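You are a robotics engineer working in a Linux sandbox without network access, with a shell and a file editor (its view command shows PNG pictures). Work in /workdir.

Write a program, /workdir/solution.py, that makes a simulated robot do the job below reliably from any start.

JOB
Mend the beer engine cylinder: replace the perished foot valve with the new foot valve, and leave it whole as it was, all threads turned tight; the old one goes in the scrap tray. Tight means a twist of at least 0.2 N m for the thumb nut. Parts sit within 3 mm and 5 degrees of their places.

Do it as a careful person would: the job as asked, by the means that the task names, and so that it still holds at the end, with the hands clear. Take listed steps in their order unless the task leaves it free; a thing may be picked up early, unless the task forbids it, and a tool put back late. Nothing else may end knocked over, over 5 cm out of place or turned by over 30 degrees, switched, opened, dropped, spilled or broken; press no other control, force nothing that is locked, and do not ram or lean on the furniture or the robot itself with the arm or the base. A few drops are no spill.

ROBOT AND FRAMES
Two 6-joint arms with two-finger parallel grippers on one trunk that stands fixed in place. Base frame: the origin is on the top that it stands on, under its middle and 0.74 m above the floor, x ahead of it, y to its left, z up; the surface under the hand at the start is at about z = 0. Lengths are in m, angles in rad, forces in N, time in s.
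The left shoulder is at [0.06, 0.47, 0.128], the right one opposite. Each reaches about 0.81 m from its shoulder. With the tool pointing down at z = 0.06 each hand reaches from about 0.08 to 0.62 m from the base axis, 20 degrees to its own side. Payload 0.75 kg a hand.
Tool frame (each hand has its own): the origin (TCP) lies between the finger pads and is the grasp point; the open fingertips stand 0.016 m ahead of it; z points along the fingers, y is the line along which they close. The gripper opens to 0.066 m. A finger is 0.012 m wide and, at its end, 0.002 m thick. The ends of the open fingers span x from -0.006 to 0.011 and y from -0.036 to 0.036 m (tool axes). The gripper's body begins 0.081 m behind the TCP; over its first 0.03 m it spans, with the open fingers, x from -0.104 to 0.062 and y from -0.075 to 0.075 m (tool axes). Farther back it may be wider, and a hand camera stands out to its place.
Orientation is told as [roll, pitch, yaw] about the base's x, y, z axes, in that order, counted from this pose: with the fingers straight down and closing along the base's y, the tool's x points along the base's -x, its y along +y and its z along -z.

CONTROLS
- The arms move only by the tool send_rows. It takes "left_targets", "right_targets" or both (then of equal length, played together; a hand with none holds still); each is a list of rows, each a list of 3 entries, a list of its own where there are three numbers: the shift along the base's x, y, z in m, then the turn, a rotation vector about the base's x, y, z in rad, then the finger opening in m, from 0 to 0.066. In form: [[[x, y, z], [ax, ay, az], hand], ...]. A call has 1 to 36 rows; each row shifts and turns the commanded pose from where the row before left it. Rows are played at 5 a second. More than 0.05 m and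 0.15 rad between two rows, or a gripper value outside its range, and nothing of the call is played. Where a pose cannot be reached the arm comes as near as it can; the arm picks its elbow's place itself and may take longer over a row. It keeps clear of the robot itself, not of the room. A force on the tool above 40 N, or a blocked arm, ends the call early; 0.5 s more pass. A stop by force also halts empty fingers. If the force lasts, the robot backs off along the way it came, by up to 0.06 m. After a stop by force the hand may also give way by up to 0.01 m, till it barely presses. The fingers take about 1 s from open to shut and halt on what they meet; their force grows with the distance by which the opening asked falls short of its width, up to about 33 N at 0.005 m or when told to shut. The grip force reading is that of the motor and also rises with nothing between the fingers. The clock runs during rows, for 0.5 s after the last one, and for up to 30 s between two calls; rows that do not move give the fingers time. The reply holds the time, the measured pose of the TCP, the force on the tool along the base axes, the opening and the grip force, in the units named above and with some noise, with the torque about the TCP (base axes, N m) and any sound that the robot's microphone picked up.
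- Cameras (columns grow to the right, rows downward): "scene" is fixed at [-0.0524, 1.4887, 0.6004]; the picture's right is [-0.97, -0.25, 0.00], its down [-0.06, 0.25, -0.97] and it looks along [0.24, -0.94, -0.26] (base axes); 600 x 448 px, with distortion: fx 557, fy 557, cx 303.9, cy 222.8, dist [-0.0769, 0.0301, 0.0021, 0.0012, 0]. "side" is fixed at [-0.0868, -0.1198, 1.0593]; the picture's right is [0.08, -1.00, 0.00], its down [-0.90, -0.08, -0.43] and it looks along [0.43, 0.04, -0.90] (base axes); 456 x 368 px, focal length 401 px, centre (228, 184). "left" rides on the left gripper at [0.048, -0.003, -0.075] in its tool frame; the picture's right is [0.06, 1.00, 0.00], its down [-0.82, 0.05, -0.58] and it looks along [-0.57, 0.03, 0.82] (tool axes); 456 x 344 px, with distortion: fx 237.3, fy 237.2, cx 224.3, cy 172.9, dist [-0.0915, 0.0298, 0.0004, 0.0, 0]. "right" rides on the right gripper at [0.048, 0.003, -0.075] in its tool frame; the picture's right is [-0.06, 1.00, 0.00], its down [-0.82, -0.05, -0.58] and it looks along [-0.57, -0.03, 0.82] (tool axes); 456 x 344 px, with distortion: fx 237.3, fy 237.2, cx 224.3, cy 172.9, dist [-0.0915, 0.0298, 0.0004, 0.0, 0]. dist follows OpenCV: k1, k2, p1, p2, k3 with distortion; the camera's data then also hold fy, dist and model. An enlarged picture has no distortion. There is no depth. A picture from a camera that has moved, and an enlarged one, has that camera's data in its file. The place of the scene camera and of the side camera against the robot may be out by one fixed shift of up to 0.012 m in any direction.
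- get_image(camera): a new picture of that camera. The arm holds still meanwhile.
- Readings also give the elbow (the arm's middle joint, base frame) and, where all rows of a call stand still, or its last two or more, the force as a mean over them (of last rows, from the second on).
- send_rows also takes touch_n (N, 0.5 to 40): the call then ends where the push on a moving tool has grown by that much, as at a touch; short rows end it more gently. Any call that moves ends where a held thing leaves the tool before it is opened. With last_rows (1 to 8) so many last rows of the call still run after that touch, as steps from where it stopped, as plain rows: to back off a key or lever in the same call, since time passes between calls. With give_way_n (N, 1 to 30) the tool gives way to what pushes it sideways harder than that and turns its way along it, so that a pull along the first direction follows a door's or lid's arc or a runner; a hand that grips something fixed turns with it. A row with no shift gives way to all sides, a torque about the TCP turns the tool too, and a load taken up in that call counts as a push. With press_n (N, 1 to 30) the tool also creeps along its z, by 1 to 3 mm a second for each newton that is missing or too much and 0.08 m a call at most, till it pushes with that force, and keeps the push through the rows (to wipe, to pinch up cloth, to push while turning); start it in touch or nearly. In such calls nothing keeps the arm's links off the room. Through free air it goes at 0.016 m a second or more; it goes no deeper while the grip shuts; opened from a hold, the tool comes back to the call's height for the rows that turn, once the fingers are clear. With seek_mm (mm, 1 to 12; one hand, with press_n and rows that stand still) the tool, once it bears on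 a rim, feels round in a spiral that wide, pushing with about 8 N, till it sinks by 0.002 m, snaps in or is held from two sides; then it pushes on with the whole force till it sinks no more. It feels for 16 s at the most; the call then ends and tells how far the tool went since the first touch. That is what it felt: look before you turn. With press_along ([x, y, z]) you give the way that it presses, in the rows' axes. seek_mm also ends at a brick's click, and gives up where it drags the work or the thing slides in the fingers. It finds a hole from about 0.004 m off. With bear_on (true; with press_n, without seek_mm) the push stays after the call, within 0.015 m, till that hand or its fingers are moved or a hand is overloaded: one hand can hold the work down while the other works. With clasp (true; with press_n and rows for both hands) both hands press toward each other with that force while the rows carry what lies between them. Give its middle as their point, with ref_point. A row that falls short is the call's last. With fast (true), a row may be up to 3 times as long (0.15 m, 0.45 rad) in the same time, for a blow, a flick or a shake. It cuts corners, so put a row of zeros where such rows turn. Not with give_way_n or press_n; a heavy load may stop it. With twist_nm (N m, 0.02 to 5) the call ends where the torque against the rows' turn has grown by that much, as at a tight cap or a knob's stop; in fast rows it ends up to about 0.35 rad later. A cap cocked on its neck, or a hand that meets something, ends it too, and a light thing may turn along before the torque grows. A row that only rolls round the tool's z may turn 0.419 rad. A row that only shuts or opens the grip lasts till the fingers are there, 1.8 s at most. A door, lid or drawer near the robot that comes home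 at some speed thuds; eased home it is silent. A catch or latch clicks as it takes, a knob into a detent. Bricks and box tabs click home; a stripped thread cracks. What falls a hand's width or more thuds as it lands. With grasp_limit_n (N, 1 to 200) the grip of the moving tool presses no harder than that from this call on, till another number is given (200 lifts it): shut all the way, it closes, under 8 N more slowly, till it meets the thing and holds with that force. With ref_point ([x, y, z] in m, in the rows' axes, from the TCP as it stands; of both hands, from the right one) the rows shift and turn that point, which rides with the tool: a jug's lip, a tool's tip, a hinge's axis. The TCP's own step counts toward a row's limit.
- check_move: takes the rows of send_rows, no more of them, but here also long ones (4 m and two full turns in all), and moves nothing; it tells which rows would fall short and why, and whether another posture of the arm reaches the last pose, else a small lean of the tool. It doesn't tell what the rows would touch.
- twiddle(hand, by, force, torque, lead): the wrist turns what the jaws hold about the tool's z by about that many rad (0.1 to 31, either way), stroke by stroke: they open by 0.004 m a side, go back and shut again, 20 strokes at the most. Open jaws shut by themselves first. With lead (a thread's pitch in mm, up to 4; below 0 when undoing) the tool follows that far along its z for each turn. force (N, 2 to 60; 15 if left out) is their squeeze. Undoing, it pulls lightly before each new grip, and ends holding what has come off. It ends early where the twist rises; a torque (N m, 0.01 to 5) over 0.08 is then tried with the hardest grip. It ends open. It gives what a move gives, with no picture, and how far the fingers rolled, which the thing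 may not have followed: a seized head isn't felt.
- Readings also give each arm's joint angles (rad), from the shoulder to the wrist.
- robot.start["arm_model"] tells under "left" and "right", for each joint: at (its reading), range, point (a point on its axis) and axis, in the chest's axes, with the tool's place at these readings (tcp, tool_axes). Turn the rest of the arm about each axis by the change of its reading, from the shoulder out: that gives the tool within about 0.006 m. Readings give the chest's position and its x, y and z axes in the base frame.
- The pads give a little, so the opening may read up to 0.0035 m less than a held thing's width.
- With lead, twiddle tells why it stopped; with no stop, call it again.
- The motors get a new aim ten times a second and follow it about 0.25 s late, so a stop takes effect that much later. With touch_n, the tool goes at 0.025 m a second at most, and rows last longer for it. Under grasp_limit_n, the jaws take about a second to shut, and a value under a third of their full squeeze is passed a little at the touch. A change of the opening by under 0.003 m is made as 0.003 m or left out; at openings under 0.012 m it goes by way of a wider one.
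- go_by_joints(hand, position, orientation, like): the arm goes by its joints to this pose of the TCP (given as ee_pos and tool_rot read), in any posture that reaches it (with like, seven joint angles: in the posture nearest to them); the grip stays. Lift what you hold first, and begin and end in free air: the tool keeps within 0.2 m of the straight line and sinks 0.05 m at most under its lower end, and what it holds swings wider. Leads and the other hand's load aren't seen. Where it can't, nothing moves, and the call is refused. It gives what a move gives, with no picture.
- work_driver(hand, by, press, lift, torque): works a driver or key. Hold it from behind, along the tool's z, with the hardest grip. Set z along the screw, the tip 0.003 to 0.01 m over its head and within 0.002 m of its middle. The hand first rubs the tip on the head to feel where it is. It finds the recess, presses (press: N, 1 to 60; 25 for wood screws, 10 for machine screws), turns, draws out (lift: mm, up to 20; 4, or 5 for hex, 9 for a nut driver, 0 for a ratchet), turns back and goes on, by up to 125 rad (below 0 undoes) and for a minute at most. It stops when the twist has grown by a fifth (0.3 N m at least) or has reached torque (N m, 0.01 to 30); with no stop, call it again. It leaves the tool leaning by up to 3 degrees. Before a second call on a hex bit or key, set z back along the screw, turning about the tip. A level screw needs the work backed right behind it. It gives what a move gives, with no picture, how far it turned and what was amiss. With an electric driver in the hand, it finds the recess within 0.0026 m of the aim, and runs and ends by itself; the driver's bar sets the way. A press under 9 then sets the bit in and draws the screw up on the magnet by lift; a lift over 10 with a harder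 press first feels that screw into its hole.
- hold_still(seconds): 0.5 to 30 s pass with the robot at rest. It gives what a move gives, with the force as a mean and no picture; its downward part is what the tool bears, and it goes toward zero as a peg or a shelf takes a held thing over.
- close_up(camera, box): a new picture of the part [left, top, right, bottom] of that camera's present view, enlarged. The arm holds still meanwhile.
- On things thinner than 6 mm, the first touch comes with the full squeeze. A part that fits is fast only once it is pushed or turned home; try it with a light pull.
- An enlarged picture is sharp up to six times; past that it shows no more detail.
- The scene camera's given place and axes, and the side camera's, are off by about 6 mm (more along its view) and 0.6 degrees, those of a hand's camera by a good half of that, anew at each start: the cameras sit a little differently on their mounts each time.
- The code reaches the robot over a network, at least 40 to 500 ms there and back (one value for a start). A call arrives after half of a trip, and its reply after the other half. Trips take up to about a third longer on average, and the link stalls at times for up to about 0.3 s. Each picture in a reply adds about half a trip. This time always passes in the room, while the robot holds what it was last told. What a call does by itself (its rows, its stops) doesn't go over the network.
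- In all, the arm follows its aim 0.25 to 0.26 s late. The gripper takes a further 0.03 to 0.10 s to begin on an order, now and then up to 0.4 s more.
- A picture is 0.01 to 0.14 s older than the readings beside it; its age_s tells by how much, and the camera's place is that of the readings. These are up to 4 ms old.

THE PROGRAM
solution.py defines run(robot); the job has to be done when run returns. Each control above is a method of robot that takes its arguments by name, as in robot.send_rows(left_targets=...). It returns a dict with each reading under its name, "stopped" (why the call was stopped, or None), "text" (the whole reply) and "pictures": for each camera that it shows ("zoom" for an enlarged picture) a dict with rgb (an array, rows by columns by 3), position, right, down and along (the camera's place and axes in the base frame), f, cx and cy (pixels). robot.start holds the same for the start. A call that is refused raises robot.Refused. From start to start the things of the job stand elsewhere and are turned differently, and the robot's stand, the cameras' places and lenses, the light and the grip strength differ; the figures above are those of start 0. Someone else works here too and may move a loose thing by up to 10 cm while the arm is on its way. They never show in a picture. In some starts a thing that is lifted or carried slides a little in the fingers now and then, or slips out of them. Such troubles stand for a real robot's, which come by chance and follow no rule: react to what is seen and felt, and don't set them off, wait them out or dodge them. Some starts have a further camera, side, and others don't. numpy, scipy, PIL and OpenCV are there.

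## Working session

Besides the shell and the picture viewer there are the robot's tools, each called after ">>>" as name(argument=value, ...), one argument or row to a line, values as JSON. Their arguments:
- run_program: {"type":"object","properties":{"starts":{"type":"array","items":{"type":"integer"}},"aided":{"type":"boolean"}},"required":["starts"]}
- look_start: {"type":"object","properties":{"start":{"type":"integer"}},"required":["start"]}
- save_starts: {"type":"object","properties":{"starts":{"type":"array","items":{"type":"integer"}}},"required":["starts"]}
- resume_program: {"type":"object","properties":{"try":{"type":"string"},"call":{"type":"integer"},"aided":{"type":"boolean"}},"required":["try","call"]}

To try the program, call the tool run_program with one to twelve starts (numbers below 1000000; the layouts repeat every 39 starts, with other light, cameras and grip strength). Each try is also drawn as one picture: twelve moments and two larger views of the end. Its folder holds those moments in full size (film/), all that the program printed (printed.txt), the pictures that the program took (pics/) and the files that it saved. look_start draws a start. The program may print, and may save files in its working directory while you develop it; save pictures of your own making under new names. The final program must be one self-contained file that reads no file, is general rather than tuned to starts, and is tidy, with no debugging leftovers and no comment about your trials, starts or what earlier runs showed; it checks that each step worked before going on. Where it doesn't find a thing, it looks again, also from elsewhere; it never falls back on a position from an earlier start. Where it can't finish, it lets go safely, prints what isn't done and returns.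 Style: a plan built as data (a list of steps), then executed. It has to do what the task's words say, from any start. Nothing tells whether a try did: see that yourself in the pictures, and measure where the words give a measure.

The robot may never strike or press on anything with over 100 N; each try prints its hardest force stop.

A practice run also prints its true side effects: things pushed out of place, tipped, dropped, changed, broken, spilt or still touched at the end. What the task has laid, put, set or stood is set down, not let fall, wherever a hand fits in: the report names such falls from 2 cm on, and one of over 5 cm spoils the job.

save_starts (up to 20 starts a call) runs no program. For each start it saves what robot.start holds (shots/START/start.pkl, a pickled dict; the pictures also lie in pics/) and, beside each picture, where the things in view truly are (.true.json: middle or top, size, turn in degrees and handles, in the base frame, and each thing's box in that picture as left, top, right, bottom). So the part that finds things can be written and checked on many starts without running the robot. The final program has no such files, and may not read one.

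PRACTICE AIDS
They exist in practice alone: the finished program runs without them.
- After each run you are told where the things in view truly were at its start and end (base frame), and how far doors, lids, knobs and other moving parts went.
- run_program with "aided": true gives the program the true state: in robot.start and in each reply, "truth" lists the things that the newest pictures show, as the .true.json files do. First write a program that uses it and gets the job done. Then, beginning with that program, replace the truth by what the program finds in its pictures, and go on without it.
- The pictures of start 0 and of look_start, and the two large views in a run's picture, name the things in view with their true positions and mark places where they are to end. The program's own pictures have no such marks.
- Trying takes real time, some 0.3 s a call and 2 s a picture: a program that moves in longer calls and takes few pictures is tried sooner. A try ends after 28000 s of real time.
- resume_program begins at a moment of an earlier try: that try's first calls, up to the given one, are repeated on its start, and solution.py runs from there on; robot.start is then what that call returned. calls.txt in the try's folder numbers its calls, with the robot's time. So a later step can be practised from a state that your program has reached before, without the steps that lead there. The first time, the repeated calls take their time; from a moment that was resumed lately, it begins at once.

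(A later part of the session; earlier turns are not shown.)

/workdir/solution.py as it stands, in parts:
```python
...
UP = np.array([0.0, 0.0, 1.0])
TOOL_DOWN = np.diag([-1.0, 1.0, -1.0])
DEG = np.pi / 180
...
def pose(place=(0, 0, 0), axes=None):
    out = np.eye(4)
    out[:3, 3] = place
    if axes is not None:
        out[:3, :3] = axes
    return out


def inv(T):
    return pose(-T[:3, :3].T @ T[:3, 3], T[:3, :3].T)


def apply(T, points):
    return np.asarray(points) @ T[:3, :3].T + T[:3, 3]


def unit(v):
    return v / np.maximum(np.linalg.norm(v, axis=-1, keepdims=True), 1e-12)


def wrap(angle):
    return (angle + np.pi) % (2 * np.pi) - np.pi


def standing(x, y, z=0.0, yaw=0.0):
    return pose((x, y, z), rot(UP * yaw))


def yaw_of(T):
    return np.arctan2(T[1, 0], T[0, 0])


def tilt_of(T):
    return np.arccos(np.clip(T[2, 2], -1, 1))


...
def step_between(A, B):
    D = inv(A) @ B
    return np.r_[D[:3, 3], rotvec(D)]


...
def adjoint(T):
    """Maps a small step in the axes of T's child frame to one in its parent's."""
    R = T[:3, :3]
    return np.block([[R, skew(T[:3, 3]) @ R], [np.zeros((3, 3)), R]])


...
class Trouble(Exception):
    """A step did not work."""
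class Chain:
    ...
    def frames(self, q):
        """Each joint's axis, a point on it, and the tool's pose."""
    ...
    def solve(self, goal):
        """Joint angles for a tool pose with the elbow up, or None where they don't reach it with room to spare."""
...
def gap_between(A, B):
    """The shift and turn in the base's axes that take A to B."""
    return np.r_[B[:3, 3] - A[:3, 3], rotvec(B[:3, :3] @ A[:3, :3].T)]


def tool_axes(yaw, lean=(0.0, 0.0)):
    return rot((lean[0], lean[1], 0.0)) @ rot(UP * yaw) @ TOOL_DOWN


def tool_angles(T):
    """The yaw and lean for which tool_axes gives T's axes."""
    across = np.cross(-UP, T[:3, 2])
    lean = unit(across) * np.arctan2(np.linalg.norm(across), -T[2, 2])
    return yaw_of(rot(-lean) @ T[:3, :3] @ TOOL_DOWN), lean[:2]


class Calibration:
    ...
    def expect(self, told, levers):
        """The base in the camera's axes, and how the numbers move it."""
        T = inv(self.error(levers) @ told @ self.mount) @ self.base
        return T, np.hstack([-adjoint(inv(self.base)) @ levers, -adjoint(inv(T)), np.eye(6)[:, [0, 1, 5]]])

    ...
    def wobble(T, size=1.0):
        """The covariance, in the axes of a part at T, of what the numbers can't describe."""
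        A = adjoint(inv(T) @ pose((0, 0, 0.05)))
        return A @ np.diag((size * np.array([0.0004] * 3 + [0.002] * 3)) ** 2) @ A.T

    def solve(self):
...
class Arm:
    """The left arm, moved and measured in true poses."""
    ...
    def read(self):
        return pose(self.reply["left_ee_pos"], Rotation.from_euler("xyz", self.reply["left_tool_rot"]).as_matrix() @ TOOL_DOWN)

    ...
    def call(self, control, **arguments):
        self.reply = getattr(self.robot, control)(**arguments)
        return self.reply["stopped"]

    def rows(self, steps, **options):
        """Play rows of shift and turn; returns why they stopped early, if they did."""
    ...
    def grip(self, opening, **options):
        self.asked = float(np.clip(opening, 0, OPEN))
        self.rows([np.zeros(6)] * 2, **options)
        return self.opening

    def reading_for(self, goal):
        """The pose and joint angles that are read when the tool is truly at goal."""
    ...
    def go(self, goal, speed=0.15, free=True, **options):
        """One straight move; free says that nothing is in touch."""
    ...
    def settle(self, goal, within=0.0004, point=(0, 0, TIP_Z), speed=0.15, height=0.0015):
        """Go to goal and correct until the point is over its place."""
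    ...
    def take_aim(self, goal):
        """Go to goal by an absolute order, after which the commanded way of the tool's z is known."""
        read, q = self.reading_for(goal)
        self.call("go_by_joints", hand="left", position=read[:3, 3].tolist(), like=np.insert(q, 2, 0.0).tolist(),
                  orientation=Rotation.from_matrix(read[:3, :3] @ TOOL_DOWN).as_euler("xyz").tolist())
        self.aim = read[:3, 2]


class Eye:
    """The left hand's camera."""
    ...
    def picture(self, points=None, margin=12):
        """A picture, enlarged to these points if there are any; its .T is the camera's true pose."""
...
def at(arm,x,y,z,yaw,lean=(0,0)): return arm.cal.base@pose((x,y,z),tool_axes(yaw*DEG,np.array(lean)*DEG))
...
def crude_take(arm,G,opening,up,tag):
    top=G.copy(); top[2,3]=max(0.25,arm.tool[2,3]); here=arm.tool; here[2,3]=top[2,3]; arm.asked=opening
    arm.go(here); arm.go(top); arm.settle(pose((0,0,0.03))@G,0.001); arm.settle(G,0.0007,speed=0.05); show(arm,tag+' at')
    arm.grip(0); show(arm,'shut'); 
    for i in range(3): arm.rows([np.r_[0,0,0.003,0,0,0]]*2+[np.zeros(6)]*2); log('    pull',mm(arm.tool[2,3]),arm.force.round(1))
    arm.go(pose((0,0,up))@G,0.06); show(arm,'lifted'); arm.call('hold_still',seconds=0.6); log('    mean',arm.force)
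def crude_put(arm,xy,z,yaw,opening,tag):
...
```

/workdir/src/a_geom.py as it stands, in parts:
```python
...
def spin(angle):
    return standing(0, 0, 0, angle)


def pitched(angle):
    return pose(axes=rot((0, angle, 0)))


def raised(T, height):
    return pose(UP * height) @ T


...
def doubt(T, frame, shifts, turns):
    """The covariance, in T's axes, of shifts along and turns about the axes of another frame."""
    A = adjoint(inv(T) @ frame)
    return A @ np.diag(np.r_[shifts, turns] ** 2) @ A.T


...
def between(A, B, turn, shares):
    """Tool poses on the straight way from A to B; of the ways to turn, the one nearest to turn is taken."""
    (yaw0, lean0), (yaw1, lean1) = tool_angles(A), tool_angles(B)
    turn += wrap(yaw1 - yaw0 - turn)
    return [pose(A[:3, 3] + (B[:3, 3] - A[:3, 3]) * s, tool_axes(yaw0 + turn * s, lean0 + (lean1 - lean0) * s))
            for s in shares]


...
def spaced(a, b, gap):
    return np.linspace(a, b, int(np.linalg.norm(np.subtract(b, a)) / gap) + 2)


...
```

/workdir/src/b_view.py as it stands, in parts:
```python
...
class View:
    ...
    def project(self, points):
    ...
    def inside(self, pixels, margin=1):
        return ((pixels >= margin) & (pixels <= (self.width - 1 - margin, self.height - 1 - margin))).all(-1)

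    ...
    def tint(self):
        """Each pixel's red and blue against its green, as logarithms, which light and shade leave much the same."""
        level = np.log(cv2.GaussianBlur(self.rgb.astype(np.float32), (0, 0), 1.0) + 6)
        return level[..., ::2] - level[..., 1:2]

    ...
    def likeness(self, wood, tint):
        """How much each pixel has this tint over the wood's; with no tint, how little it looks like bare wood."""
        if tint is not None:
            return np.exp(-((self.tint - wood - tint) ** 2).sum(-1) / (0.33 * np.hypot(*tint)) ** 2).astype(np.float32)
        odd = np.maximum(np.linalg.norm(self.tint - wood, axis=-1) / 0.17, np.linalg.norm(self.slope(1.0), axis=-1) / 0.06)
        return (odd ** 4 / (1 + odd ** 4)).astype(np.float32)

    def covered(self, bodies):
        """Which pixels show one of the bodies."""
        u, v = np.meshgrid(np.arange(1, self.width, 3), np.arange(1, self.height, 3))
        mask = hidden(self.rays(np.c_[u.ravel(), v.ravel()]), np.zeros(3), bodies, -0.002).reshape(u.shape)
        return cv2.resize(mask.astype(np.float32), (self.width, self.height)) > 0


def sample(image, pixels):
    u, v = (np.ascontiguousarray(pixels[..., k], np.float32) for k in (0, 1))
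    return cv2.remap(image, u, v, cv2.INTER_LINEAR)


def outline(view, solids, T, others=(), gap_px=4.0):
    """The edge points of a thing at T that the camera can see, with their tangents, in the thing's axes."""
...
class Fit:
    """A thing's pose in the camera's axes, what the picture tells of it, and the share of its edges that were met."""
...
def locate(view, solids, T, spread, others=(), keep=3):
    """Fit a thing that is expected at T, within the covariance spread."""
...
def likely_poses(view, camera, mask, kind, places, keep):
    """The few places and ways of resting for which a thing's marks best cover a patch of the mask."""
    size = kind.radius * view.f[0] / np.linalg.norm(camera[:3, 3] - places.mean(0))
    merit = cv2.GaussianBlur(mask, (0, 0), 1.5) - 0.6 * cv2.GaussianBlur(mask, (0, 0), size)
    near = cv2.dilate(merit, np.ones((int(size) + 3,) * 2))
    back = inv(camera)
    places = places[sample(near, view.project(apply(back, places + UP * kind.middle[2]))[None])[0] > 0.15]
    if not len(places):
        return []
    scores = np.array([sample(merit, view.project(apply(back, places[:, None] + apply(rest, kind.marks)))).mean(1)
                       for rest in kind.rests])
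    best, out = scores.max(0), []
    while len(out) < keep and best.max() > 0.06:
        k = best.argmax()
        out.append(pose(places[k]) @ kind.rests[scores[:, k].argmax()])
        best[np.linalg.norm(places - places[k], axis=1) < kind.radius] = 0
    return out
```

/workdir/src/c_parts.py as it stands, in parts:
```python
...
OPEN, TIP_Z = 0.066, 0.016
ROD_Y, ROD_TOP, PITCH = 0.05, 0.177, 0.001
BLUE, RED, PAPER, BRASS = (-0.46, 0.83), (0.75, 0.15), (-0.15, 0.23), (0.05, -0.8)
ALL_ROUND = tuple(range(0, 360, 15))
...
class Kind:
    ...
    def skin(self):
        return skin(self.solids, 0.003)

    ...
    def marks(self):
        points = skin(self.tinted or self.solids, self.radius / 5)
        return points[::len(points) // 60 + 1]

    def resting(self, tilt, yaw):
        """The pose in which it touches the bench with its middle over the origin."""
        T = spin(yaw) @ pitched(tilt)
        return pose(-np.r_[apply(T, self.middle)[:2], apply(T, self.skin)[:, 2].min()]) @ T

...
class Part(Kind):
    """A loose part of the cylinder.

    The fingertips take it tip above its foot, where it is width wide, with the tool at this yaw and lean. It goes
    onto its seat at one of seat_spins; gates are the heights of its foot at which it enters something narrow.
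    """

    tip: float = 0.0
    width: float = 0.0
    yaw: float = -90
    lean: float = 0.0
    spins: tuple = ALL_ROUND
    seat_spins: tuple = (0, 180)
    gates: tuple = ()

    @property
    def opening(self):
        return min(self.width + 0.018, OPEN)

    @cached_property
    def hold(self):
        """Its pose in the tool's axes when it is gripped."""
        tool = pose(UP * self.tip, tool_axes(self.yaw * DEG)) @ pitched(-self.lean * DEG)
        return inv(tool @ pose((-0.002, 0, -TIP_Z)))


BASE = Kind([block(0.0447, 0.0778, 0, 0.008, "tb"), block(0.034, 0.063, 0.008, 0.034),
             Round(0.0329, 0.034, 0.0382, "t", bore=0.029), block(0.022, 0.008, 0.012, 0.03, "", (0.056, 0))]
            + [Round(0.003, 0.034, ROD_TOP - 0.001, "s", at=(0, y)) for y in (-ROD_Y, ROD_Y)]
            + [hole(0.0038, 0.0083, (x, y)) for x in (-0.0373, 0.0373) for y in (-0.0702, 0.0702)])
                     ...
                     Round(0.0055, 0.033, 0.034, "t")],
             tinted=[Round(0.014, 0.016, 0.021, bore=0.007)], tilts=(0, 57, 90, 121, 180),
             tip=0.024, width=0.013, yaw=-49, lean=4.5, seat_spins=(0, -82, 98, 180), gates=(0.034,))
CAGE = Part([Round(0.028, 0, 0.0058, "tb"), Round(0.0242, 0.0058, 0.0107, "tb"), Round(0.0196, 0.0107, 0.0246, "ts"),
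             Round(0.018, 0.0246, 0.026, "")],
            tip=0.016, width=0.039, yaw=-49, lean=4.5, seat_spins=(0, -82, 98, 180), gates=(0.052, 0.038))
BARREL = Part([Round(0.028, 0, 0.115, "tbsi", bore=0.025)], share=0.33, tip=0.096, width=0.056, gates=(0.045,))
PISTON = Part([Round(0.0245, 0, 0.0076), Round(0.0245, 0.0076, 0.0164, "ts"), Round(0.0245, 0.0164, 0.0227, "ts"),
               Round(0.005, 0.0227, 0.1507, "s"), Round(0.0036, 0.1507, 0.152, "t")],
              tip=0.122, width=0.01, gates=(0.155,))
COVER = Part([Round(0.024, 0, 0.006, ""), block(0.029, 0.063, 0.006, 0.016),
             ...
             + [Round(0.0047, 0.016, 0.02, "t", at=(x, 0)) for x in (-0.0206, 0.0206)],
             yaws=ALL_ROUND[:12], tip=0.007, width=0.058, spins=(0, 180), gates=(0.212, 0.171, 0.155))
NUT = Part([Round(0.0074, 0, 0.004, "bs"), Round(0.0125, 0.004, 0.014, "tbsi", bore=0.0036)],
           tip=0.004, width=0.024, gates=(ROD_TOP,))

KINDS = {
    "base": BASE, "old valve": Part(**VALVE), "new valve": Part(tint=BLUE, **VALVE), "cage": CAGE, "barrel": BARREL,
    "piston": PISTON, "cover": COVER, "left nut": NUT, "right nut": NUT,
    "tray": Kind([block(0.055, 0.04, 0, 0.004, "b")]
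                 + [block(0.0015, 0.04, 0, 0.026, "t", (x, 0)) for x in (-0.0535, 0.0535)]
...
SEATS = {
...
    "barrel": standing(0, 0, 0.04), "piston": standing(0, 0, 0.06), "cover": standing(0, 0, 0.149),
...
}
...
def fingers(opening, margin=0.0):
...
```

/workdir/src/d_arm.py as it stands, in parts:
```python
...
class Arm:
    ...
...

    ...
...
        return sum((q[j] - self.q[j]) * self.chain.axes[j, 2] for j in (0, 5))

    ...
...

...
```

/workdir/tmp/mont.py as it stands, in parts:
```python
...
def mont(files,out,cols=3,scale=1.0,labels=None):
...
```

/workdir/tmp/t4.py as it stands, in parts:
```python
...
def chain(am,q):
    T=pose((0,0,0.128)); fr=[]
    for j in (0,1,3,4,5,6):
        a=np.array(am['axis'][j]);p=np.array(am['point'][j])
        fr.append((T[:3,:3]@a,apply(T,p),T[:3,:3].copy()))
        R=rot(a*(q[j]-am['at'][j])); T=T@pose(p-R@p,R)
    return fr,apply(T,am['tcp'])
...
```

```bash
                 + [block(0.055, 0.0015, 0, 0.026, "t", (0, y)) for y in (-0.0385, 0.0385)],
                 RED, yaws=ALL_ROUND[:12], share=0.3),
    "rack": Kind([block(0.02, 0.05, 0, 0.024)] + [hole(0.0043, 0.024, (0, y)) for y in (-0.025, 0.025)],
                 yaws=ALL_ROUND[:12]),
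    "leaflet": Kind([Convex([(x, y, z) for y in (-0.21, 0.21) for x, z in ((-0.0965, 0), (0.075, 0.265), (0.0965, 0))],
                            [(0, 3), (0, 1), (3, 4), (1, 4)])],
                    PAPER, yaws=range(-12, 13, 3), share=0.35),
    "arm's foot": Kind([Round(0.115, 0, 0.025), Round(0.07, 0.025, 0.1)]),
    "mast": Kind([Round(0.055, 0, 0.07), Round(0.025, 0.07, 0.6)]),
}
SEATS = {
    "old valve": standing(0, 0, 0.018), "new valve": standing(0, 0, 0.018), "cage": standing(0, 0, 0.034),
    "barrel": standing(0, 0, 0.04), "piston": standing(0, 0, 0.06), "cover": standing(0, 0, 0.149),
    "left nut": standing(0, ROD_Y, 0.165), "right nut": standing(0, -ROD_Y, 0.165),
}
OUTSIDE = ["barrel", "piston", "cover", "left nut", "right nut"]
CYLINDER = Kind(BASE.solids + [Placed(solid, SEATS[name]) for name in OUTSIDE for solid in KINDS[name].solids], BRASS,
                [Round(0.011, 0.175, 0.179, at=(0, y)) for y in (-ROD_Y, 0, ROD_Y)], yaws=range(-90, 90, 10))


def fingers(opening, margin=0.0):
    """Both fingers in the tool's axes; with a margin, a cover for all of them up to the gripper's body."""
    corners = np.array([(x, y, TIP_Z) for y in (-0.0001, 0.0016) for x in (0.0088, -0.0013)]
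                       + [(x, y, -0.041) for y in (0.0053, 0.0267) for x in (0.0202, -0.0203)])
    if margin:
        corners = np.vstack([corners, [(x, y, z) for x in (-0.026, 0.024) for y in (0.005, 0.03) for z in (-0.05, -0.07)]])
        corners = corners + margin * np.c_[np.sign(corners[:, 0]), np.tile([-1, -1, 1, 1], 4), np.ones(16)]
    return [Convex((corners + (0, opening / 2, 0)) * (1, side, 1), [(0, 1), (0, 2), (1, 5), (2, 6)]) for side in (-1, 1)]


@lru_cache
def hand_points(opening):
    """Points all over the fingers, the gripper's body and its cameras, in the tool's axes."""
    plate = [(x, side * y, z) for x, y in ((0.015, 0.076), (-0.0235, 0.076), (-0.0362, 0.015), (0.02, 0.012))
             for side in (-1, 1) for z in (-0.081, -0.11)]
    return skin(fingers(opening, 0.0005) + [
        Convex(plate), block(0.037, 0.024, -0.15, -0.1, at=(-0.067, 0)),
        block(0.02, 0.016, -0.1, -0.06, at=(0.044, 0)), Round(0.036, -0.225, -0.1)], 0.006)


EOF
cat > src/d_arm.py <<'EOF'
# ---------------------------------------------------------------- the arm

JOINTS = [0, 1, 3, 4, 5, 6]


class Chain:
    """The arm's joints as the readings have them."""

    def __init__(self, model, chest):
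        self.at = np.array(model["at"])[JOINTS]
        self.axes = unit(np.array(model["axis"])[JOINTS])
        self.points = np.array(model["point"])[JOINTS] + chest
        self.limits = np.array(model["range"])[JOINTS]
        self.tool = pose(np.array(model["tcp"]) + chest, Rotation.from_matrix(np.array(model["tool_axes"]).T).as_matrix())
        self.span = np.linalg.norm(np.diff(self.points[[1, 2, 4]], axis=0), axis=1).sum()
        self.wrist = apply(inv(self.tool), self.points[4])

    def frames(self, q):
        """Each joint's axis, a point on it, and the tool's pose."""
        T, axes, points = np.eye(4), [], []
        for axis, point, R in zip(self.axes, self.points, rot(self.axes * (q - self.at)[:, None])):
            axes.append(T[:3, :3] @ axis)
            points.append(apply(T, point))
            T = T @ pose(point - R @ point, R)
        return np.array(axes), np.array(points), T @ self.tool

    def jacobian(self, q):
        axes, points, tool = self.frames(q)
        return np.vstack([np.cross(axes, tool[:3, 3] - points).T, axes.T])

    def solve(self, goal):
        """Joint angles for a tool pose with the elbow up, or None where they don't reach it with room to spare."""
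        away = apply(goal, self.wrist) - self.points[1]
        if np.linalg.norm(away) > self.span - 0.008:
            return None
        heading = np.arctan2(away[1], away[0])
        q = np.array([heading * self.axes[0, 2], 0, 1.5, 0, 1.6, wrap(tool_angles(goal)[0] - heading) * self.axes[5, 2]])
        for _ in range(25):
            miss = gap_between(self.frames(q)[2], goal)
            if np.abs(miss).max() < 1e-4:
                q[5] = wrap(q[5])
                return q if (q > self.limits[:, 0] + 0.04).all() and (q < self.limits[:, 1] - 0.04).all() else None
            J = self.jacobian(q)
            q = q + np.clip(np.linalg.solve(J.T @ J + 1e-5 * np.eye(6), J.T @ miss), -0.4, 0.4)
        return None


class Calibration:
    """What lies between the readings and the truth, fitted to the hand camera's sights of the base and the fingers.

    Its numbers: 6 joint offsets, 4 joints' give under weight, the arm's stand (3), the tool on the wrist (5),
    the camera on the tool (6), and the cylinder's base on the bench (3).
    """

    MEAN = np.r_[np.zeros(6), np.array([0.0, 0.1, 0.9, 0.3]) * DEG, np.zeros(17)]
    SPREAD = np.r_[0.02, 0.015, 0.015, 0.05, 0.03, 0.05, np.array([0.1, 0.2, 0.3, 0.3]) * DEG, 0.001, 0.003, 0.003,
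                   0.0007, 0.0007, 0.001, 0.003, 0.003, [0.004] * 3, [0.006] * 3, 0.025, 0.025, 0.12]
    MOUNT, BENCH = slice(18, 24), slice(24, 27)

    def __init__(self, chain):
        self.chain, self.x = chain, self.MEAN.copy()
        self.cov = np.diag(self.SPREAD ** 2)
        self.guess = np.eye(4)
        self.sights, self.finger_sights = [], []

    @property
    def base(self):
        x, y, yaw = self.x[self.BENCH]
        return self.guess @ standing(x, y, 0, yaw)

    @property
    def mount(self):
        return nudged(np.eye(4), self.x[self.MOUNT])

    def levers(self, q):
        """The first 18 numbers' ways of moving the tool, as twists in the robot's axes."""
        axes, points, tool = self.chain.frames(q)
        weights = [(1, 0.8, (points[1] + points[2]) / 2), (2, 0.6, (points[2] + points[4]) / 2),
                   (4, 0.4, (points[4] + points[5]) / 2), (5, 0.5, apply(tool, (-0.008, 0, -0.1)))]
        torque = [sum(np.cross(at - points[j], -9.81 * mass * UP) @ axes[j] for link, mass, at in weights if link >= j)
                  for j in range(1, 5)]
        turns = np.vstack([np.cross(points, axes).T, axes.T])
        return np.hstack([turns, turns[:, 1:5] * torque, adjoint(pose(points[1]))[:, 2:5], adjoint(tool)[:, :5]])

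    def to_bench(self, levers):
        """The motion that takes a read pose to the true one, in the axes of the cylinder's base."""
        x, E = self.x, inv(self.base)
        stages = [levers[:, 10:13] @ x[10:13]]
        stages += [levers[:, j] * x[j] + (levers[:, 5 + j] * x[5 + j] if 1 <= j <= 4 else 0) for j in range(6)]
        for twist in stages + [levers[:, 13:18] @ x[13:18]]:
            shift, turn = twist[:3], twist[3:]
            E = E @ pose(shift + np.cross(turn, shift) / 2 + np.cross(turn, np.cross(turn, shift)) / 6, rot(turn))
        return E

    def camera(self, told, levers):
        return self.to_bench(levers) @ told @ self.mount

    def expect(self, told, levers):
        """The base in the camera's axes, and how the numbers move it."""
        T = inv(self.camera(told, levers))
        return T, np.hstack([-adjoint(inv(self.base)) @ levers, -adjoint(inv(T)), np.eye(6)[:, [0, 1, 5]]])

    @staticmethod
    def wobble(T, size=1.0):
        """The covariance of what the numbers can't describe, for a thing at T in the camera's axes."""
        return doubt(T, pose((0, 0, 0.05)), [0.0004 * size] * 3, [0.002 * size] * 3)

    def solve(self):
        for _ in range(2):
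            H = np.diag(self.SPREAD ** -2.0)
            g = H @ (self.MEAN - self.x)
            for k, (told, levers, fit) in enumerate(self.sights):
                T, J = self.expect(told, levers)
                newest = k == len(self.sights) - 1
                info = np.linalg.solve(np.eye(6) + fit.info @ self.wobble(T, 0.25 if newest else 1.0), fit.info)
                miss = step_between(T, fit.T)
                if not newest and k > 1:
                    info = info / (1 + miss @ info @ miss / 40)
                H += J.T @ info @ J
                g += J.T @ info @ miss
            for nominal, fit in self.finger_sights:
                T = inv(nominal @ self.mount)
                J = -adjoint(inv(T))
                H[self.MOUNT, self.MOUNT] += J.T @ fit.info @ J
                g[self.MOUNT] += J.T @ fit.info @ step_between(T, fit.T)
            self.cov = np.linalg.inv(H)
            self.x = self.x + self.cov @ g


class Arm:
    """The left arm, moved and measured in true poses on the bench."""

    def __init__(self, robot):
        self.robot, self.reply = robot, robot.start
        self.chain = Chain(robot.start["arm_model"]["left"], np.array(robot.start["chest position"]))
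        self.cal = Calibration(self.chain)
        self.asked, self.aim = OPEN, -UP
        self.play = np.array([0.006, 0.008, 0.008, 0.0025, 0.0025, 0.004])
        self.lag, self.way = np.zeros(6), np.zeros(6)

    @property
    def q(self):
        return np.array(self.reply["left_joint angles"])[JOINTS]

    @property
    def read(self):
        return pose(self.reply["left_ee_pos"], Rotation.from_euler("xyz", self.reply["left_tool_rot"]).as_matrix() @ TOOL_DOWN)

    @property
    def to_bench(self):
        return self.cal.to_bench(self.cal.levers(self.q))

    @property
    def tool(self):
        return self.to_bench @ self.read

    @property
    def waist(self):
        return apply(inv(self.cal.base), self.chain.points[0]) * (1, 1, 0)

    @property
    def opening(self):
        return self.reply["left_opening"]

    def heading(self, place):
        away = place - self.waist
        return np.arctan2(away[1], away[0])

    def call(self, control, **arguments):
        try:
            self.reply = getattr(self.robot, control)(**arguments)
        except self.robot.Refused as refusal:
            raise Trouble(f"a move was refused ({refusal})")
        return self.reply["stopped"]

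    def rows(self, steps, **options):
        """Play rows of shift and turn. A stop is a trouble unless one was asked for; returns whether that came."""
        for first in range(0, len(steps), 36):
            some = steps[first:first + 36]
            stopped = self.call("send_rows", left_targets=[[s[:3].tolist(), s[3:].tolist(), self.asked] for s in some], **options)
            if stopped:
                log("   STOP", stopped)  #D
                if "now the measured" in stopped:
                    self.aim = self.read[:3, 2]
                if "twist_nm" in options and "twist" in stopped:
                    return True
                raise Trouble(f"the arm was stopped ({stopped})")
            for step in some:
                self.aim = rot(step[3:]) @ self.aim
        return False

    def grip(self, opening):
        self.asked = float(opening)
        self.rows([np.zeros(6)] * 2)

    def reading_for(self, goal):
        """The pose and joint angles that are read when the tool is truly at goal; None where it can't be."""
        read = inv(self.to_bench) @ goal
        for _ in range(2):
            q = self.chain.solve(read)
            if q is None:
                return None, None
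            read = inv(self.cal.to_bench(self.cal.levers(q))) @ goal
        return read, q

    def turn_to(self, q):
        """About how far the tool's yaw changes on the way to these joint angles."""
        return (q - self.q) @ self.chain.axes[:, 2].round().clip(-1, 1) if False else sum((q[j] - self.q[j]) * self.chain.axes[j, 2] for j in (0, 5))

    def take_up(self, change):
        """What the joints' commands need beyond a change of their angles to get through their friction."""
        way = np.sign(change)
        moving = np.abs(change) > (0.0004, 0.0004, 0.0004, 0.001, 0.001, 0.002)
        return moving * way * np.maximum(self.play - way * self.lag, 0.0007)

    def note_lag(self, asked, moved):
        """Follow where each joint stands in its dead band, and learn the band's width from reversals."""
        self.lag = self.lag + asked - moved
        for j in np.flatnonzero(np.abs(moved) > 0.0015):
            way = np.sign(moved[j])
            if way == -self.way[j] and abs(moved[j]) < 0.03:
                self.play[j] = np.clip(self.play[j] + 0.2 * (way * self.lag[j] - self.play[j]), 0.001, 0.016)
            self.way[j], self.lag[j] = way, way * self.play[j]
        self.lag = np.clip(self.lag, -2 * self.play, 2 * self.play)

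    def go(self, goal, speed=0.15, arch=((0, 1), (0, 0)), touching=False):
        """One straight move; arch gives heights above that line at shares of its length."""
        start, turn = self.read, 0.0
        end = inv(self.to_bench) @ goal
        short = np.abs(gap_between(start, end) / (0.02, 0.02, 0.02, 0.1, 0.1, 0.1)).max() < 1
        if not short:
            end, q = self.reading_for(goal)
            if end is None:
                raise Trouble("the arm does not reach there")
            turn = self.turn_to(q)
        shares, heights = np.array(arch, float)
        rate = gap_between(*between(start, end, turn, (0.5, 0.51))) * 100
        legs = np.outer(np.diff(shares), rate) + np.outer(np.diff(heights), np.eye(6)[2])
        times = np.r_[0, np.cumsum(np.maximum(np.linalg.norm(legs[:, :3], axis=1) / (speed / 5),
                                              np.linalg.norm(legs[:, 3:], axis=1) / 0.11) + 1e-9)]
        ticks = np.linspace(0, times[-1], int(np.ceil(times[-1])) + 1)
        path = [raised(T, height) for T, height in
                zip(between(start, end, turn, np.interp(ticks, times, shares)), np.interp(ticks, times, heights))]
        steps = [gap_between(a, b) for a, b in zip(path, path[1:])]
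        J = self.chain.jacobian(self.q)
        change = np.linalg.solve(J, steps[0]) * len(steps)
        extra = self.take_up(change)
        self.rows([steps[0] + J @ extra] + steps[1:])
        if short and not touching:
            self.note_lag(change + extra, np.linalg.solve(J, gap_between(start, self.read)))
        else:
            last = change if short else np.linalg.solve(self.chain.jacobian(self.q), steps[-1]) * min(len(steps), 3)
            self.lag = np.clip(self.lag + last + extra * short, -self.play, self.play)
            self.way = np.where(np.abs(last) > 2 * self.play, np.sign(last), 0)

    def plumb(self, goal, speed=0.08):
        """Straight up or down to goal, in stages that each make up for the last one's drift."""
        height = self.tool[2, 3] - goal[2, 3]
        for left in np.linspace(height, 0, int(abs(height) / 0.045) + 2)[1:]:
            self.go(raised(goal, left), speed)

    def trim(self, goal, point):
        """Bring a point that rides with the tool over its goal with the wrist alone, which has the least friction."""
        J, start, end = self.chain.jacobian(self.q), self.read, inv(self.to_bench) @ goal
        lever = np.vstack([(J[:3] + np.cross(J[3:].T, start[:3, :3] @ point).T)[:2], J[5]])
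        miss = np.r_[(apply(end, point) - apply(start, point))[:2], gap_between(start, end)[5]]
        change = np.r_[0, 0, 0, np.linalg.solve(lever[:, 3:], miss)]
        asked = np.clip(change, -0.03, 0.03) + self.take_up(change)
        self.rows([J @ asked])
        self.note_lag(asked, np.linalg.solve(J, gap_between(start, self.read)))

    def settle(self, goal, within=0.0008, point=(0, 0, TIP_Z), speed=0.04):
        """Go to goal and correct until the point is over its place."""
        for attempt in range(8):
            miss, turn = apply(goal, point) - apply(self.tool, point), gap_between(self.tool, goal)[3:]
            if attempt < 4 and (np.hypot(*miss[:2]) > 0.002 or abs(miss[2]) > 0.0015 or np.hypot(*turn[:2]) > 0.9 * DEG):
                self.go(goal, speed)
            elif np.hypot(*miss[:2]) > within or abs(turn[2]) > 0.002 + 12 * within:
                self.trim(goal, point)
            else:
                return

    def roll(self, angle, rise=0.0, rate=0.41, **options):
        """Turn the wrist alone; a positive angle turns clockwise, seen from above."""
        n = max(int(np.ceil(abs(angle) / rate)), 1)
        return self.rows([np.r_[UP * rise, self.aim * angle] / n] * n, **options)

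    def take_aim(self):
        """Order the present pose outright, after which the commanded way of the tool's z is known."""
        read = self.read
        self.call("go_by_joints", hand="left", position=read[:3, 3].tolist(), like=np.insert(self.q, 2, 0.0).tolist(),
                  orientation=Rotation.from_matrix(read[:3, :3] @ TOOL_DOWN).as_euler("xyz").tolist())
        self.aim = read[:3, 2]


class Eye:
    """The left hand's camera."""

    def __init__(self, arm):
        self.arm = arm
        self.lens = View(arm.robot.start["pictures"]["left"])
        self.mounts = [inv(arm.read) @ self.lens.told]

    @property
    def nominal(self):
        return nudged(self.mounts[0], np.median([step_between(self.mounts[0], m) for m in self.mounts], 0))

    @property
    def mount(self):
        return self.nominal @ self.arm.cal.mount

    def picture(self, points=None, margin=10):
        """A picture, enlarged to these points if there are any, with the camera's true pose."""
        arm = self.arm
        if points is None:
            view = View(arm.robot.get_image(camera="left")["pictures"]["left"])
        else:
            pixels = self.lens.project(apply(inv(arm.tool @ self.mount), points))
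            size = np.array([self.lens.width, self.lens.height])
            lo, hi = np.clip(pixels.min(0) - margin, 0, size), np.clip(pixels.max(0) + margin, 0, size)
            half = size / 2 * np.clip(((hi - lo) / size).max(), 1 / 5, 1)
            middle = np.clip((lo + hi) / 2, half, size - half)
            box = [int(round(v)) for v in (*(middle - half), *(middle + half))]
            view = View(arm.robot.close_up(camera="left", box=box)["pictures"]["zoom"])
        if len(self.mounts) < 15:
            self.mounts.append(inv(arm.read) @ view.told)
        return view, arm.cal.camera(view.told, arm.cal.levers(arm.q))


EOF
python3 - <<'EOF'
import re
p='/workdir/src/d_arm.py'; s=open(p).read()
s=s.replace("return (q - self.q) @ self.chain.axes[:, 2].round().clip(-1, 1) if False else sum(","return sum(")
open(p,'w').write(s)
EOF
cp old/src1/*.py /tmp/ 2>/dev/null; python3 - <<'EOF'
import pickle,sys
sys.path.insert(0,'/workdir')
exec(open('/workdir/src/a_geom.py').read()+open('/workdir/src/b_view.py').read()+open('/workdir/src/c_parts.py').read())
import time
for n,k in KINDS.items():
    t=time.time(); print(n,len(k.skin),k.middle.round(3),round(k.radius,3),len(k.marks),len(k.rests),round(time.time()-t,2))
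print(len(hand_points(0.066)), len(CYLINDER.marks))
v=KINDS['new valve']
for t in range(0,181,3): print(t, round(apply(v.resting(t*DEG,0),(0,0,0.0195))[2]*1000,1),end='; ')
EOF
```

```text
base 11038 [0.017 0.    0.088] 0.099 51 1 0.08
old valve 435 [0.    0.    0.017] 0.014 55 38 0.01
new valve 435 [0.    0.    0.017] 0.014 55 38 0.01
cage 1602 [0.    0.    0.013] 0.028 58 1 0.01
barrel 2424 [0.    0.    0.058] 0.028 57 1 0.01
piston 2051 [0.    0.    0.076] 0.025 59 1 0.01
cover 4034 [0.    0.    0.016] 0.069 52 12 0.03
left nut 294 [ 0.    -0.     0.007] 0.013 55 1 0.0
right nut 294 [ 0.    -0.     0.007] 0.013 55 1 0.0
tray 6535 [0.    0.    0.013] 0.068 54 12 0.08
rack 2716 [0.    0.    0.012] 0.054 50 12 0.03
leaflet 65261 [0.    0.    0.132] 0.231 51 9 0.18
arm's foot 17782 [0.   0.   0.05] 0.115 60 1 0.04
mast 14498 [0.  0.  0.3] 0.055 58 1 0.04
4739 21
0 19.5; 3 19.7; 6 19.8; 9 19.8; 12 19.8; 15 19.7; 18 19.6; 21 19.5; 24 19.2; 27 19.0; 30 18.6; 33 18.3; 36 17.8; 39 17.4; 42 16.8; 45 16.3; 48 15.6; 51 15.0; 54 14.3; 57 13.6; 60 13.9; 63 14.1; 66 14.2; 69 14.3; 72 14.4; 75 14.4; 78 14.4; 81 14.4; 84 14.3; 87 14.2; 90 14.0; 93 14.1; 96 14.1; 99 14.1; 102 14.0; 105 13.9; 108 13.8; 111 13.6; 114 13.4; 117 13.2; 120 12.9; 123 12.6; 126 13.0; 129 13.4; 132 13.8; 135 14.1; 138 14.5; 141 14.7; 144 15.0; 147 15.2; 150 15.3; 153 15.4; 156 15.5; 159 15.5; 162 15.5; 165 15.4; 168 15.3; 171 15.2; 174 15.0; 177 14.8; 180 14.5; 
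```

```bash
cd /workdir; python3 - <<'EOF'
p='src/b_view.py'; s=open(p).read()
s=s.replace('''def sample(image, pixels):
    u, v = (np.ascontiguousarray(pixels[..., k], np.float32) for k in (0, 1))
    return cv2.remap(image, u, v, cv2.INTER_LINEAR)
''','''def sample(image, pixels):
    """An image's values at any array of pixels; zero outside it."""
    count, depth = pixels.size // 2, image.shape[2:]
    values = cv2.remap(image, np.resize(pixels.astype(np.float32), (count // 512 + 1, 512, 2)), None, cv2.INTER_LINEAR)
    return values.reshape(-1, *depth)[:count].reshape(*pixels.shape[:-1], *depth)
''')
s=s.replace("view.project(apply(back, places + UP * kind.middle[2]))[None])[0] > 0.15]","view.project(apply(back, places + UP * kind.marks[:, 2].mean()))) > 0.15]")
open(p,'w').write(s)
p='src/c_parts.py'; s=open(p).read()
s=s.replace("gates=(0.034,))",'gates={0.034: "base"})').replace("gates=(0.052, 0.038))",'gates={0.052: "base", 0.038: "base"})').replace("gates=(0.045,))",'gates={0.045: "cage"})').replace("gates=(0.155,))",'gates={0.155: "barrel"})').replace("gates=(0.212, 0.171, 0.155))",'gates={0.212: "piston", 0.171: "base", 0.155: "base"})').replace("gates=(ROD_TOP,))",'gates={ROD_TOP: "base"})').replace("    gates: tuple = ()","    gates: dict = None")
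s=s.replace("gates are the heights of its foot at which it enters something narrow.","gates gives the heights of its foot at which it meets a close fit, and with what.")
s=s.replace("tilts=(0, 57, 90, 121, 180)","tilts=(0, 57, 90, 122, 180)")
open(p,'w').write(s)
EOF
cat > src/e_bench.py <<'EOF'
# ---------------------------------------------------------------- the bench

CELL, HALF = 0.004, 0.6
TALL = 0.09


def grid(middle, half, step):
    side = np.arange(-half, half + step / 2, step)
    return np.stack(np.meshgrid(middle[0] + side, middle[1] + side, [0.0], indexing="ij"), -1)[:, :, 0]


def distance_to(mask):
    return cv2.distanceTransform((~mask).astype(np.uint8), cv2.DIST_L2, 5) * CELL


class Bench:
    """Where the things are, in the axes of the cylinder's base, and the room that they leave."""

    def __init__(self):
        self.floor = grid((0, 0), HALF, CELL)
        self.bare = np.zeros(self.floor.shape[:2], bool)
        self.things, self.reliefs = {}, {}

    def note(self, name, T):
        self.things[name] = T
        self.reliefs.clear()

    def forget(self, name):
        self.reliefs.clear()
        return self.things.pop(name, None)

    def on_cylinder(self, name):
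        place = self.things[name][:3, 3]
        return name == "base" or (np.hypot(*place[:2]) < 0.06 and place[2] > 0.012)

    def cells(self, points):
        return tuple(np.clip(np.round((points[:, :2] + HALF) / CELL).astype(int), 0, len(self.floor) - 1).T)

    def relief(self, margin=0.0, but=()):
        """The height of the highest thing within margin of each cell."""
        key = margin, tuple(but)
        if key not in self.reliefs:
            if margin:
                size = 2 * round(margin / CELL) + 1
                heights = cv2.dilate(self.relief(0.0, but), cv2.getStructuringElement(cv2.MORPH_ELLIPSE, (size, size)))
            else:
                heights = np.zeros(self.bare.shape, np.float32)
                for name in set(self.things) - set(but):
                    points = apply(self.things[name], KINDS[name].skin)
                    np.maximum.at(heights, self.cells(points), points[:, 2].astype(np.float32))
            self.reliefs[key] = heights
        return self.reliefs[key]

    def rise(self, points, margin, but=()):
        """How far points have to rise to be above everything within margin of them."""
        return (self.relief(margin, but)[self.cells(points)] - points[:, 2]).max()

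    def room(self, points, but=()):
        """The widest of some margins that points keep from everything."""
        return next((m for m in (0.028, 0.02, 0.012, 0.008, 0.004) if self.rise(points, m, but) < 0), 0.0)

    def scan(self, view, camera, odd, covered):
        """Note which of the cells that a picture shows are bare wood."""
        seen = apply(inv(camera), self.floor)
        pixels = view.project(seen)
        shown = view.inside(pixels, 4) & (np.linalg.norm(seen, axis=-1) < 0.6)
        shown &= sample(covered.astype(np.float32), pixels) == 0
        self.bare[shown] = sample(odd, pixels)[shown] < 0.5

    def free_place(self, name, waist):
        """The best place to stand a part: on bare wood, in easy reach, and out of the way of the work."""
        part, relief = KINDS[name], self.relief(0.0, (name,))
        reach = np.linalg.norm(self.floor - waist, axis=-1)
        around = distance_to(~self.bare | (relief > 0)) - part.radius
        slack = [around - 0.03, reach - 0.23, 0.46 - reach]
        if part.skin[:, 2].max() > TALL:
            slack.append(distance_to(relief > TALL) - part.radius - 0.05)
            slack += [np.linalg.norm(self.floor - self.things[site][:3, 3], axis=-1) - 0.15
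                      for site in ("base", "new valve", "tray") if site in self.things]
        else:
            slack.append(distance_to(relief > TALL) - (0.15 if len(part.tilts) > 1 else 0.1))
        score = np.minimum(np.min(slack, 0), 0.01) - 0.06 * np.linalg.norm(self.floor, axis=-1)
        score[(around < 0.012) | (reach < 0.19) | (reach > 0.52)] = -np.inf
        if not np.isfinite(score.max()):
            raise Trouble(f"there is no free place for the {name}")
        return self.floor[np.unravel_index(score.argmax(), score.shape)]


EOF
cat > src/f_hand.py <<'EOF'
# ---------------------------------------------------------------- getting about

HEADROOM = 0.045


class Hand:
    """Moves the hand, and what it holds, clear of the things on the bench."""

    def __init__(self, arm, bench):
        self.arm, self.bench = arm, bench
        self.held = self.hold = None

    def points(self, T, opening, load=True):
        """Points all over the hand and its load at T, the lower the farther they are from the fingertips."""
        points = hand_points(round(opening + 0.002, 2))
        slack = 0.002 + 0.05 * np.linalg.norm(points - UP * TIP_Z, axis=1)
        points = apply(T, points) - UP * slack[:, None]
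        if self.held and load:
            return np.vstack([points, apply(T @ self.hold, KINDS[self.held].skin[::2])])
        return points

    def hover(self, T, opening, least=0.0):
        """T, raised till the hand and its load are well above everything near them."""
        points = self.points(T, opening)
        return raised(T, max(self.bench.rise(points, 0.024) + 0.013, HEADROOM - points[:, 2].min(), least))

    def posture(self, T):
        """The joint angles for T, or None where the arm falls short or its links would touch something."""
        q = self.arm.reading_for(T)[1]
        if q is None:
            return None
        shoulder, elbow, wrist = apply(self.arm.to_bench, self.arm.chain.frames(q)[1][[1, 2, 4]])
        links = np.vstack([spaced((shoulder + elbow) / 2, elbow, 0.01), spaced(elbow, wrist, 0.01)])
        return q if self.bench.rise(links - UP * 0.035, 0.04, ("arm's foot",)) < 0 else None

    def choose(self, options, opening, but=()):
        """Of options, each a tool pose, a penalty and a value, the value of the one that is easiest to get at."""
        ranked = []
        for T, penalty, value in options:
            room = self.bench.room(self.points(T, opening, False), but)
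            roll = wrap(tool_angles(T)[0] - self.arm.heading(T[:3, 3])) * self.arm.chain.axes[5, 2]
            if room:
                ranked.append((penalty + 0.024 / room + 0.1 * abs(roll - self.arm.q[5]) + 0.05 * roll ** 2, T, value, room))
        for _, T, value, room in sorted(ranked, key=lambda entry: entry[0]):
            if self.posture(T) is not None and self.posture(self.hover(T, opening, 0.02)) is not None:
                log(f"   choose room {room} yaw {dg(tool_angles(T)[0])} lean {dg(tool_angles(T)[1])} at {mm(T[:3, 3])}")  #D
                return value
        raise Trouble("the hand has no room there")

    def rise(self):
        """Straight up into free air."""
        top = self.hover(self.arm.tool, self.arm.opening)
        if top[2, 3] > self.arm.tool[2, 3] + 0.005:
            self.arm.plumb(top)

    def arch(self, start, goal, turn, opening):
        """The heights above the straight way that clear everything on it, or None if they are out of reach."""
        shares = np.linspace(0, 1, int(np.linalg.norm(gap_between(start, goal)[:3]) / 0.015 + abs(turn) / 0.12) + 4)
        line = between(start, goal, turn, shares)
        need = np.array([self.hover(T, opening)[2, 3] for T in line])
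        need[1:-1] = np.max([need[:-2], need[1:-1], need[2:]], 0)
        tops = np.minimum(np.maximum.accumulate(need), np.maximum.accumulate(need[::-1])[::-1])
        heights = tops - [T[2, 3] for T in line]
        for T, height in list(zip(line, heights))[2:-1:3]:
            if self.posture(spin_about(raised(T, height), self.arm.heading(T[:3, 3]))) is None:
                return None
        return np.r_[0, shares, 1], np.r_[0, heights, 0]

    def travel(self, goal, opening=None):
        """Up, and over everything on the way to a goal in free air; where that is out of reach, by a nearer way."""
        arm = self.arm
        self.rise()
        widest = max(arm.opening, opening or 0)
        arm.asked = arm.asked if opening is None else opening
        q = self.posture(goal)
        if q is None:
            raise Trouble("the arm does not reach there")
        start, turn = arm.tool, arm.turn_to(q)
        arch = self.arch(start, goal, turn, widest)
        if arch is not None:
            return arm.go(goal, arch=arch)
        middle = between(start, goal, turn, [0.5])[0]
        for share in (0, 1, 0.5):
            for reach in (0.33, 0.26, 0.4):
                place = arm.waist + reach * unit((start + (goal - start) * share)[:3, 3] * (1, 1, 0) - arm.waist)
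                via = self.hover(pose(place, tool_axes(tool_angles(middle)[0])), widest)
                arches = [self.arch(a, b, turn / 2, widest) for a, b in ((start, via), (via, goal))]
                if self.posture(via) is not None and all(arch is not None for arch in arches):
                    log("   via", mm(via[:3, 3]))  #D
                    arm.go(via, arch=arches[0])
                    return arm.go(goal, arch=arches[1])
        raise Trouble("the arm finds no way there")

    def shut(self, name, width):
        """Grip a part, and take it off the bench's list."""
        self.arm.grip(0)
        log(f"   shut on {name}: {mm(self.arm.opening)}")  #D
        if not -0.005 < self.arm.opening - width < 0.003:
            raise Trouble(f"the fingers did not get the {name}")
        self.held, self.hold = name, inv(self.arm.tool) @ self.bench.forget(name)

    def let_go(self, opening):
        self.bench.note(self.held, self.arm.tool @ self.hold)
        self.held = None
        self.arm.grip(opening)


def spin_about(T, yaw):
    """The tool pose T, turned about its own z to this yaw."""
    return pose(T[:3, 3], tool_axes(yaw, tool_angles(T)[1]))


EOF
cat > src/g_sight.py <<'EOF'
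# ---------------------------------------------------------------- looking

SIDES = ((0, 8), (65, 10), (-65, 10), (0, 24), (120, 0), (-120, 0), (0, -8))
SWEEP = ((0.05, 0.2), (-0.12, 0.05), (0.03, -0.15), (0.15, 0.0), (0.2, 0.2), (0.13, -0.22), (-0.15, -0.12))


class Lookout:
    """Finds the things with the hand's camera, and keeps the arm's calibration."""

    def __init__(self, hand):
        self.hand, self.arm, self.bench = hand, hand.arm, hand.bench
        self.eye, self.wood = Eye(hand.arm), None
        self.landmark = CYLINDER.solids

    def screens(self, camera, but=()):
        """All that may hide something from the camera, in its axes."""
        tool, hand = inv(self.eye.mount), self.hand
        bodies = [(fingers(self.arm.opening, 0.0007), tool)]
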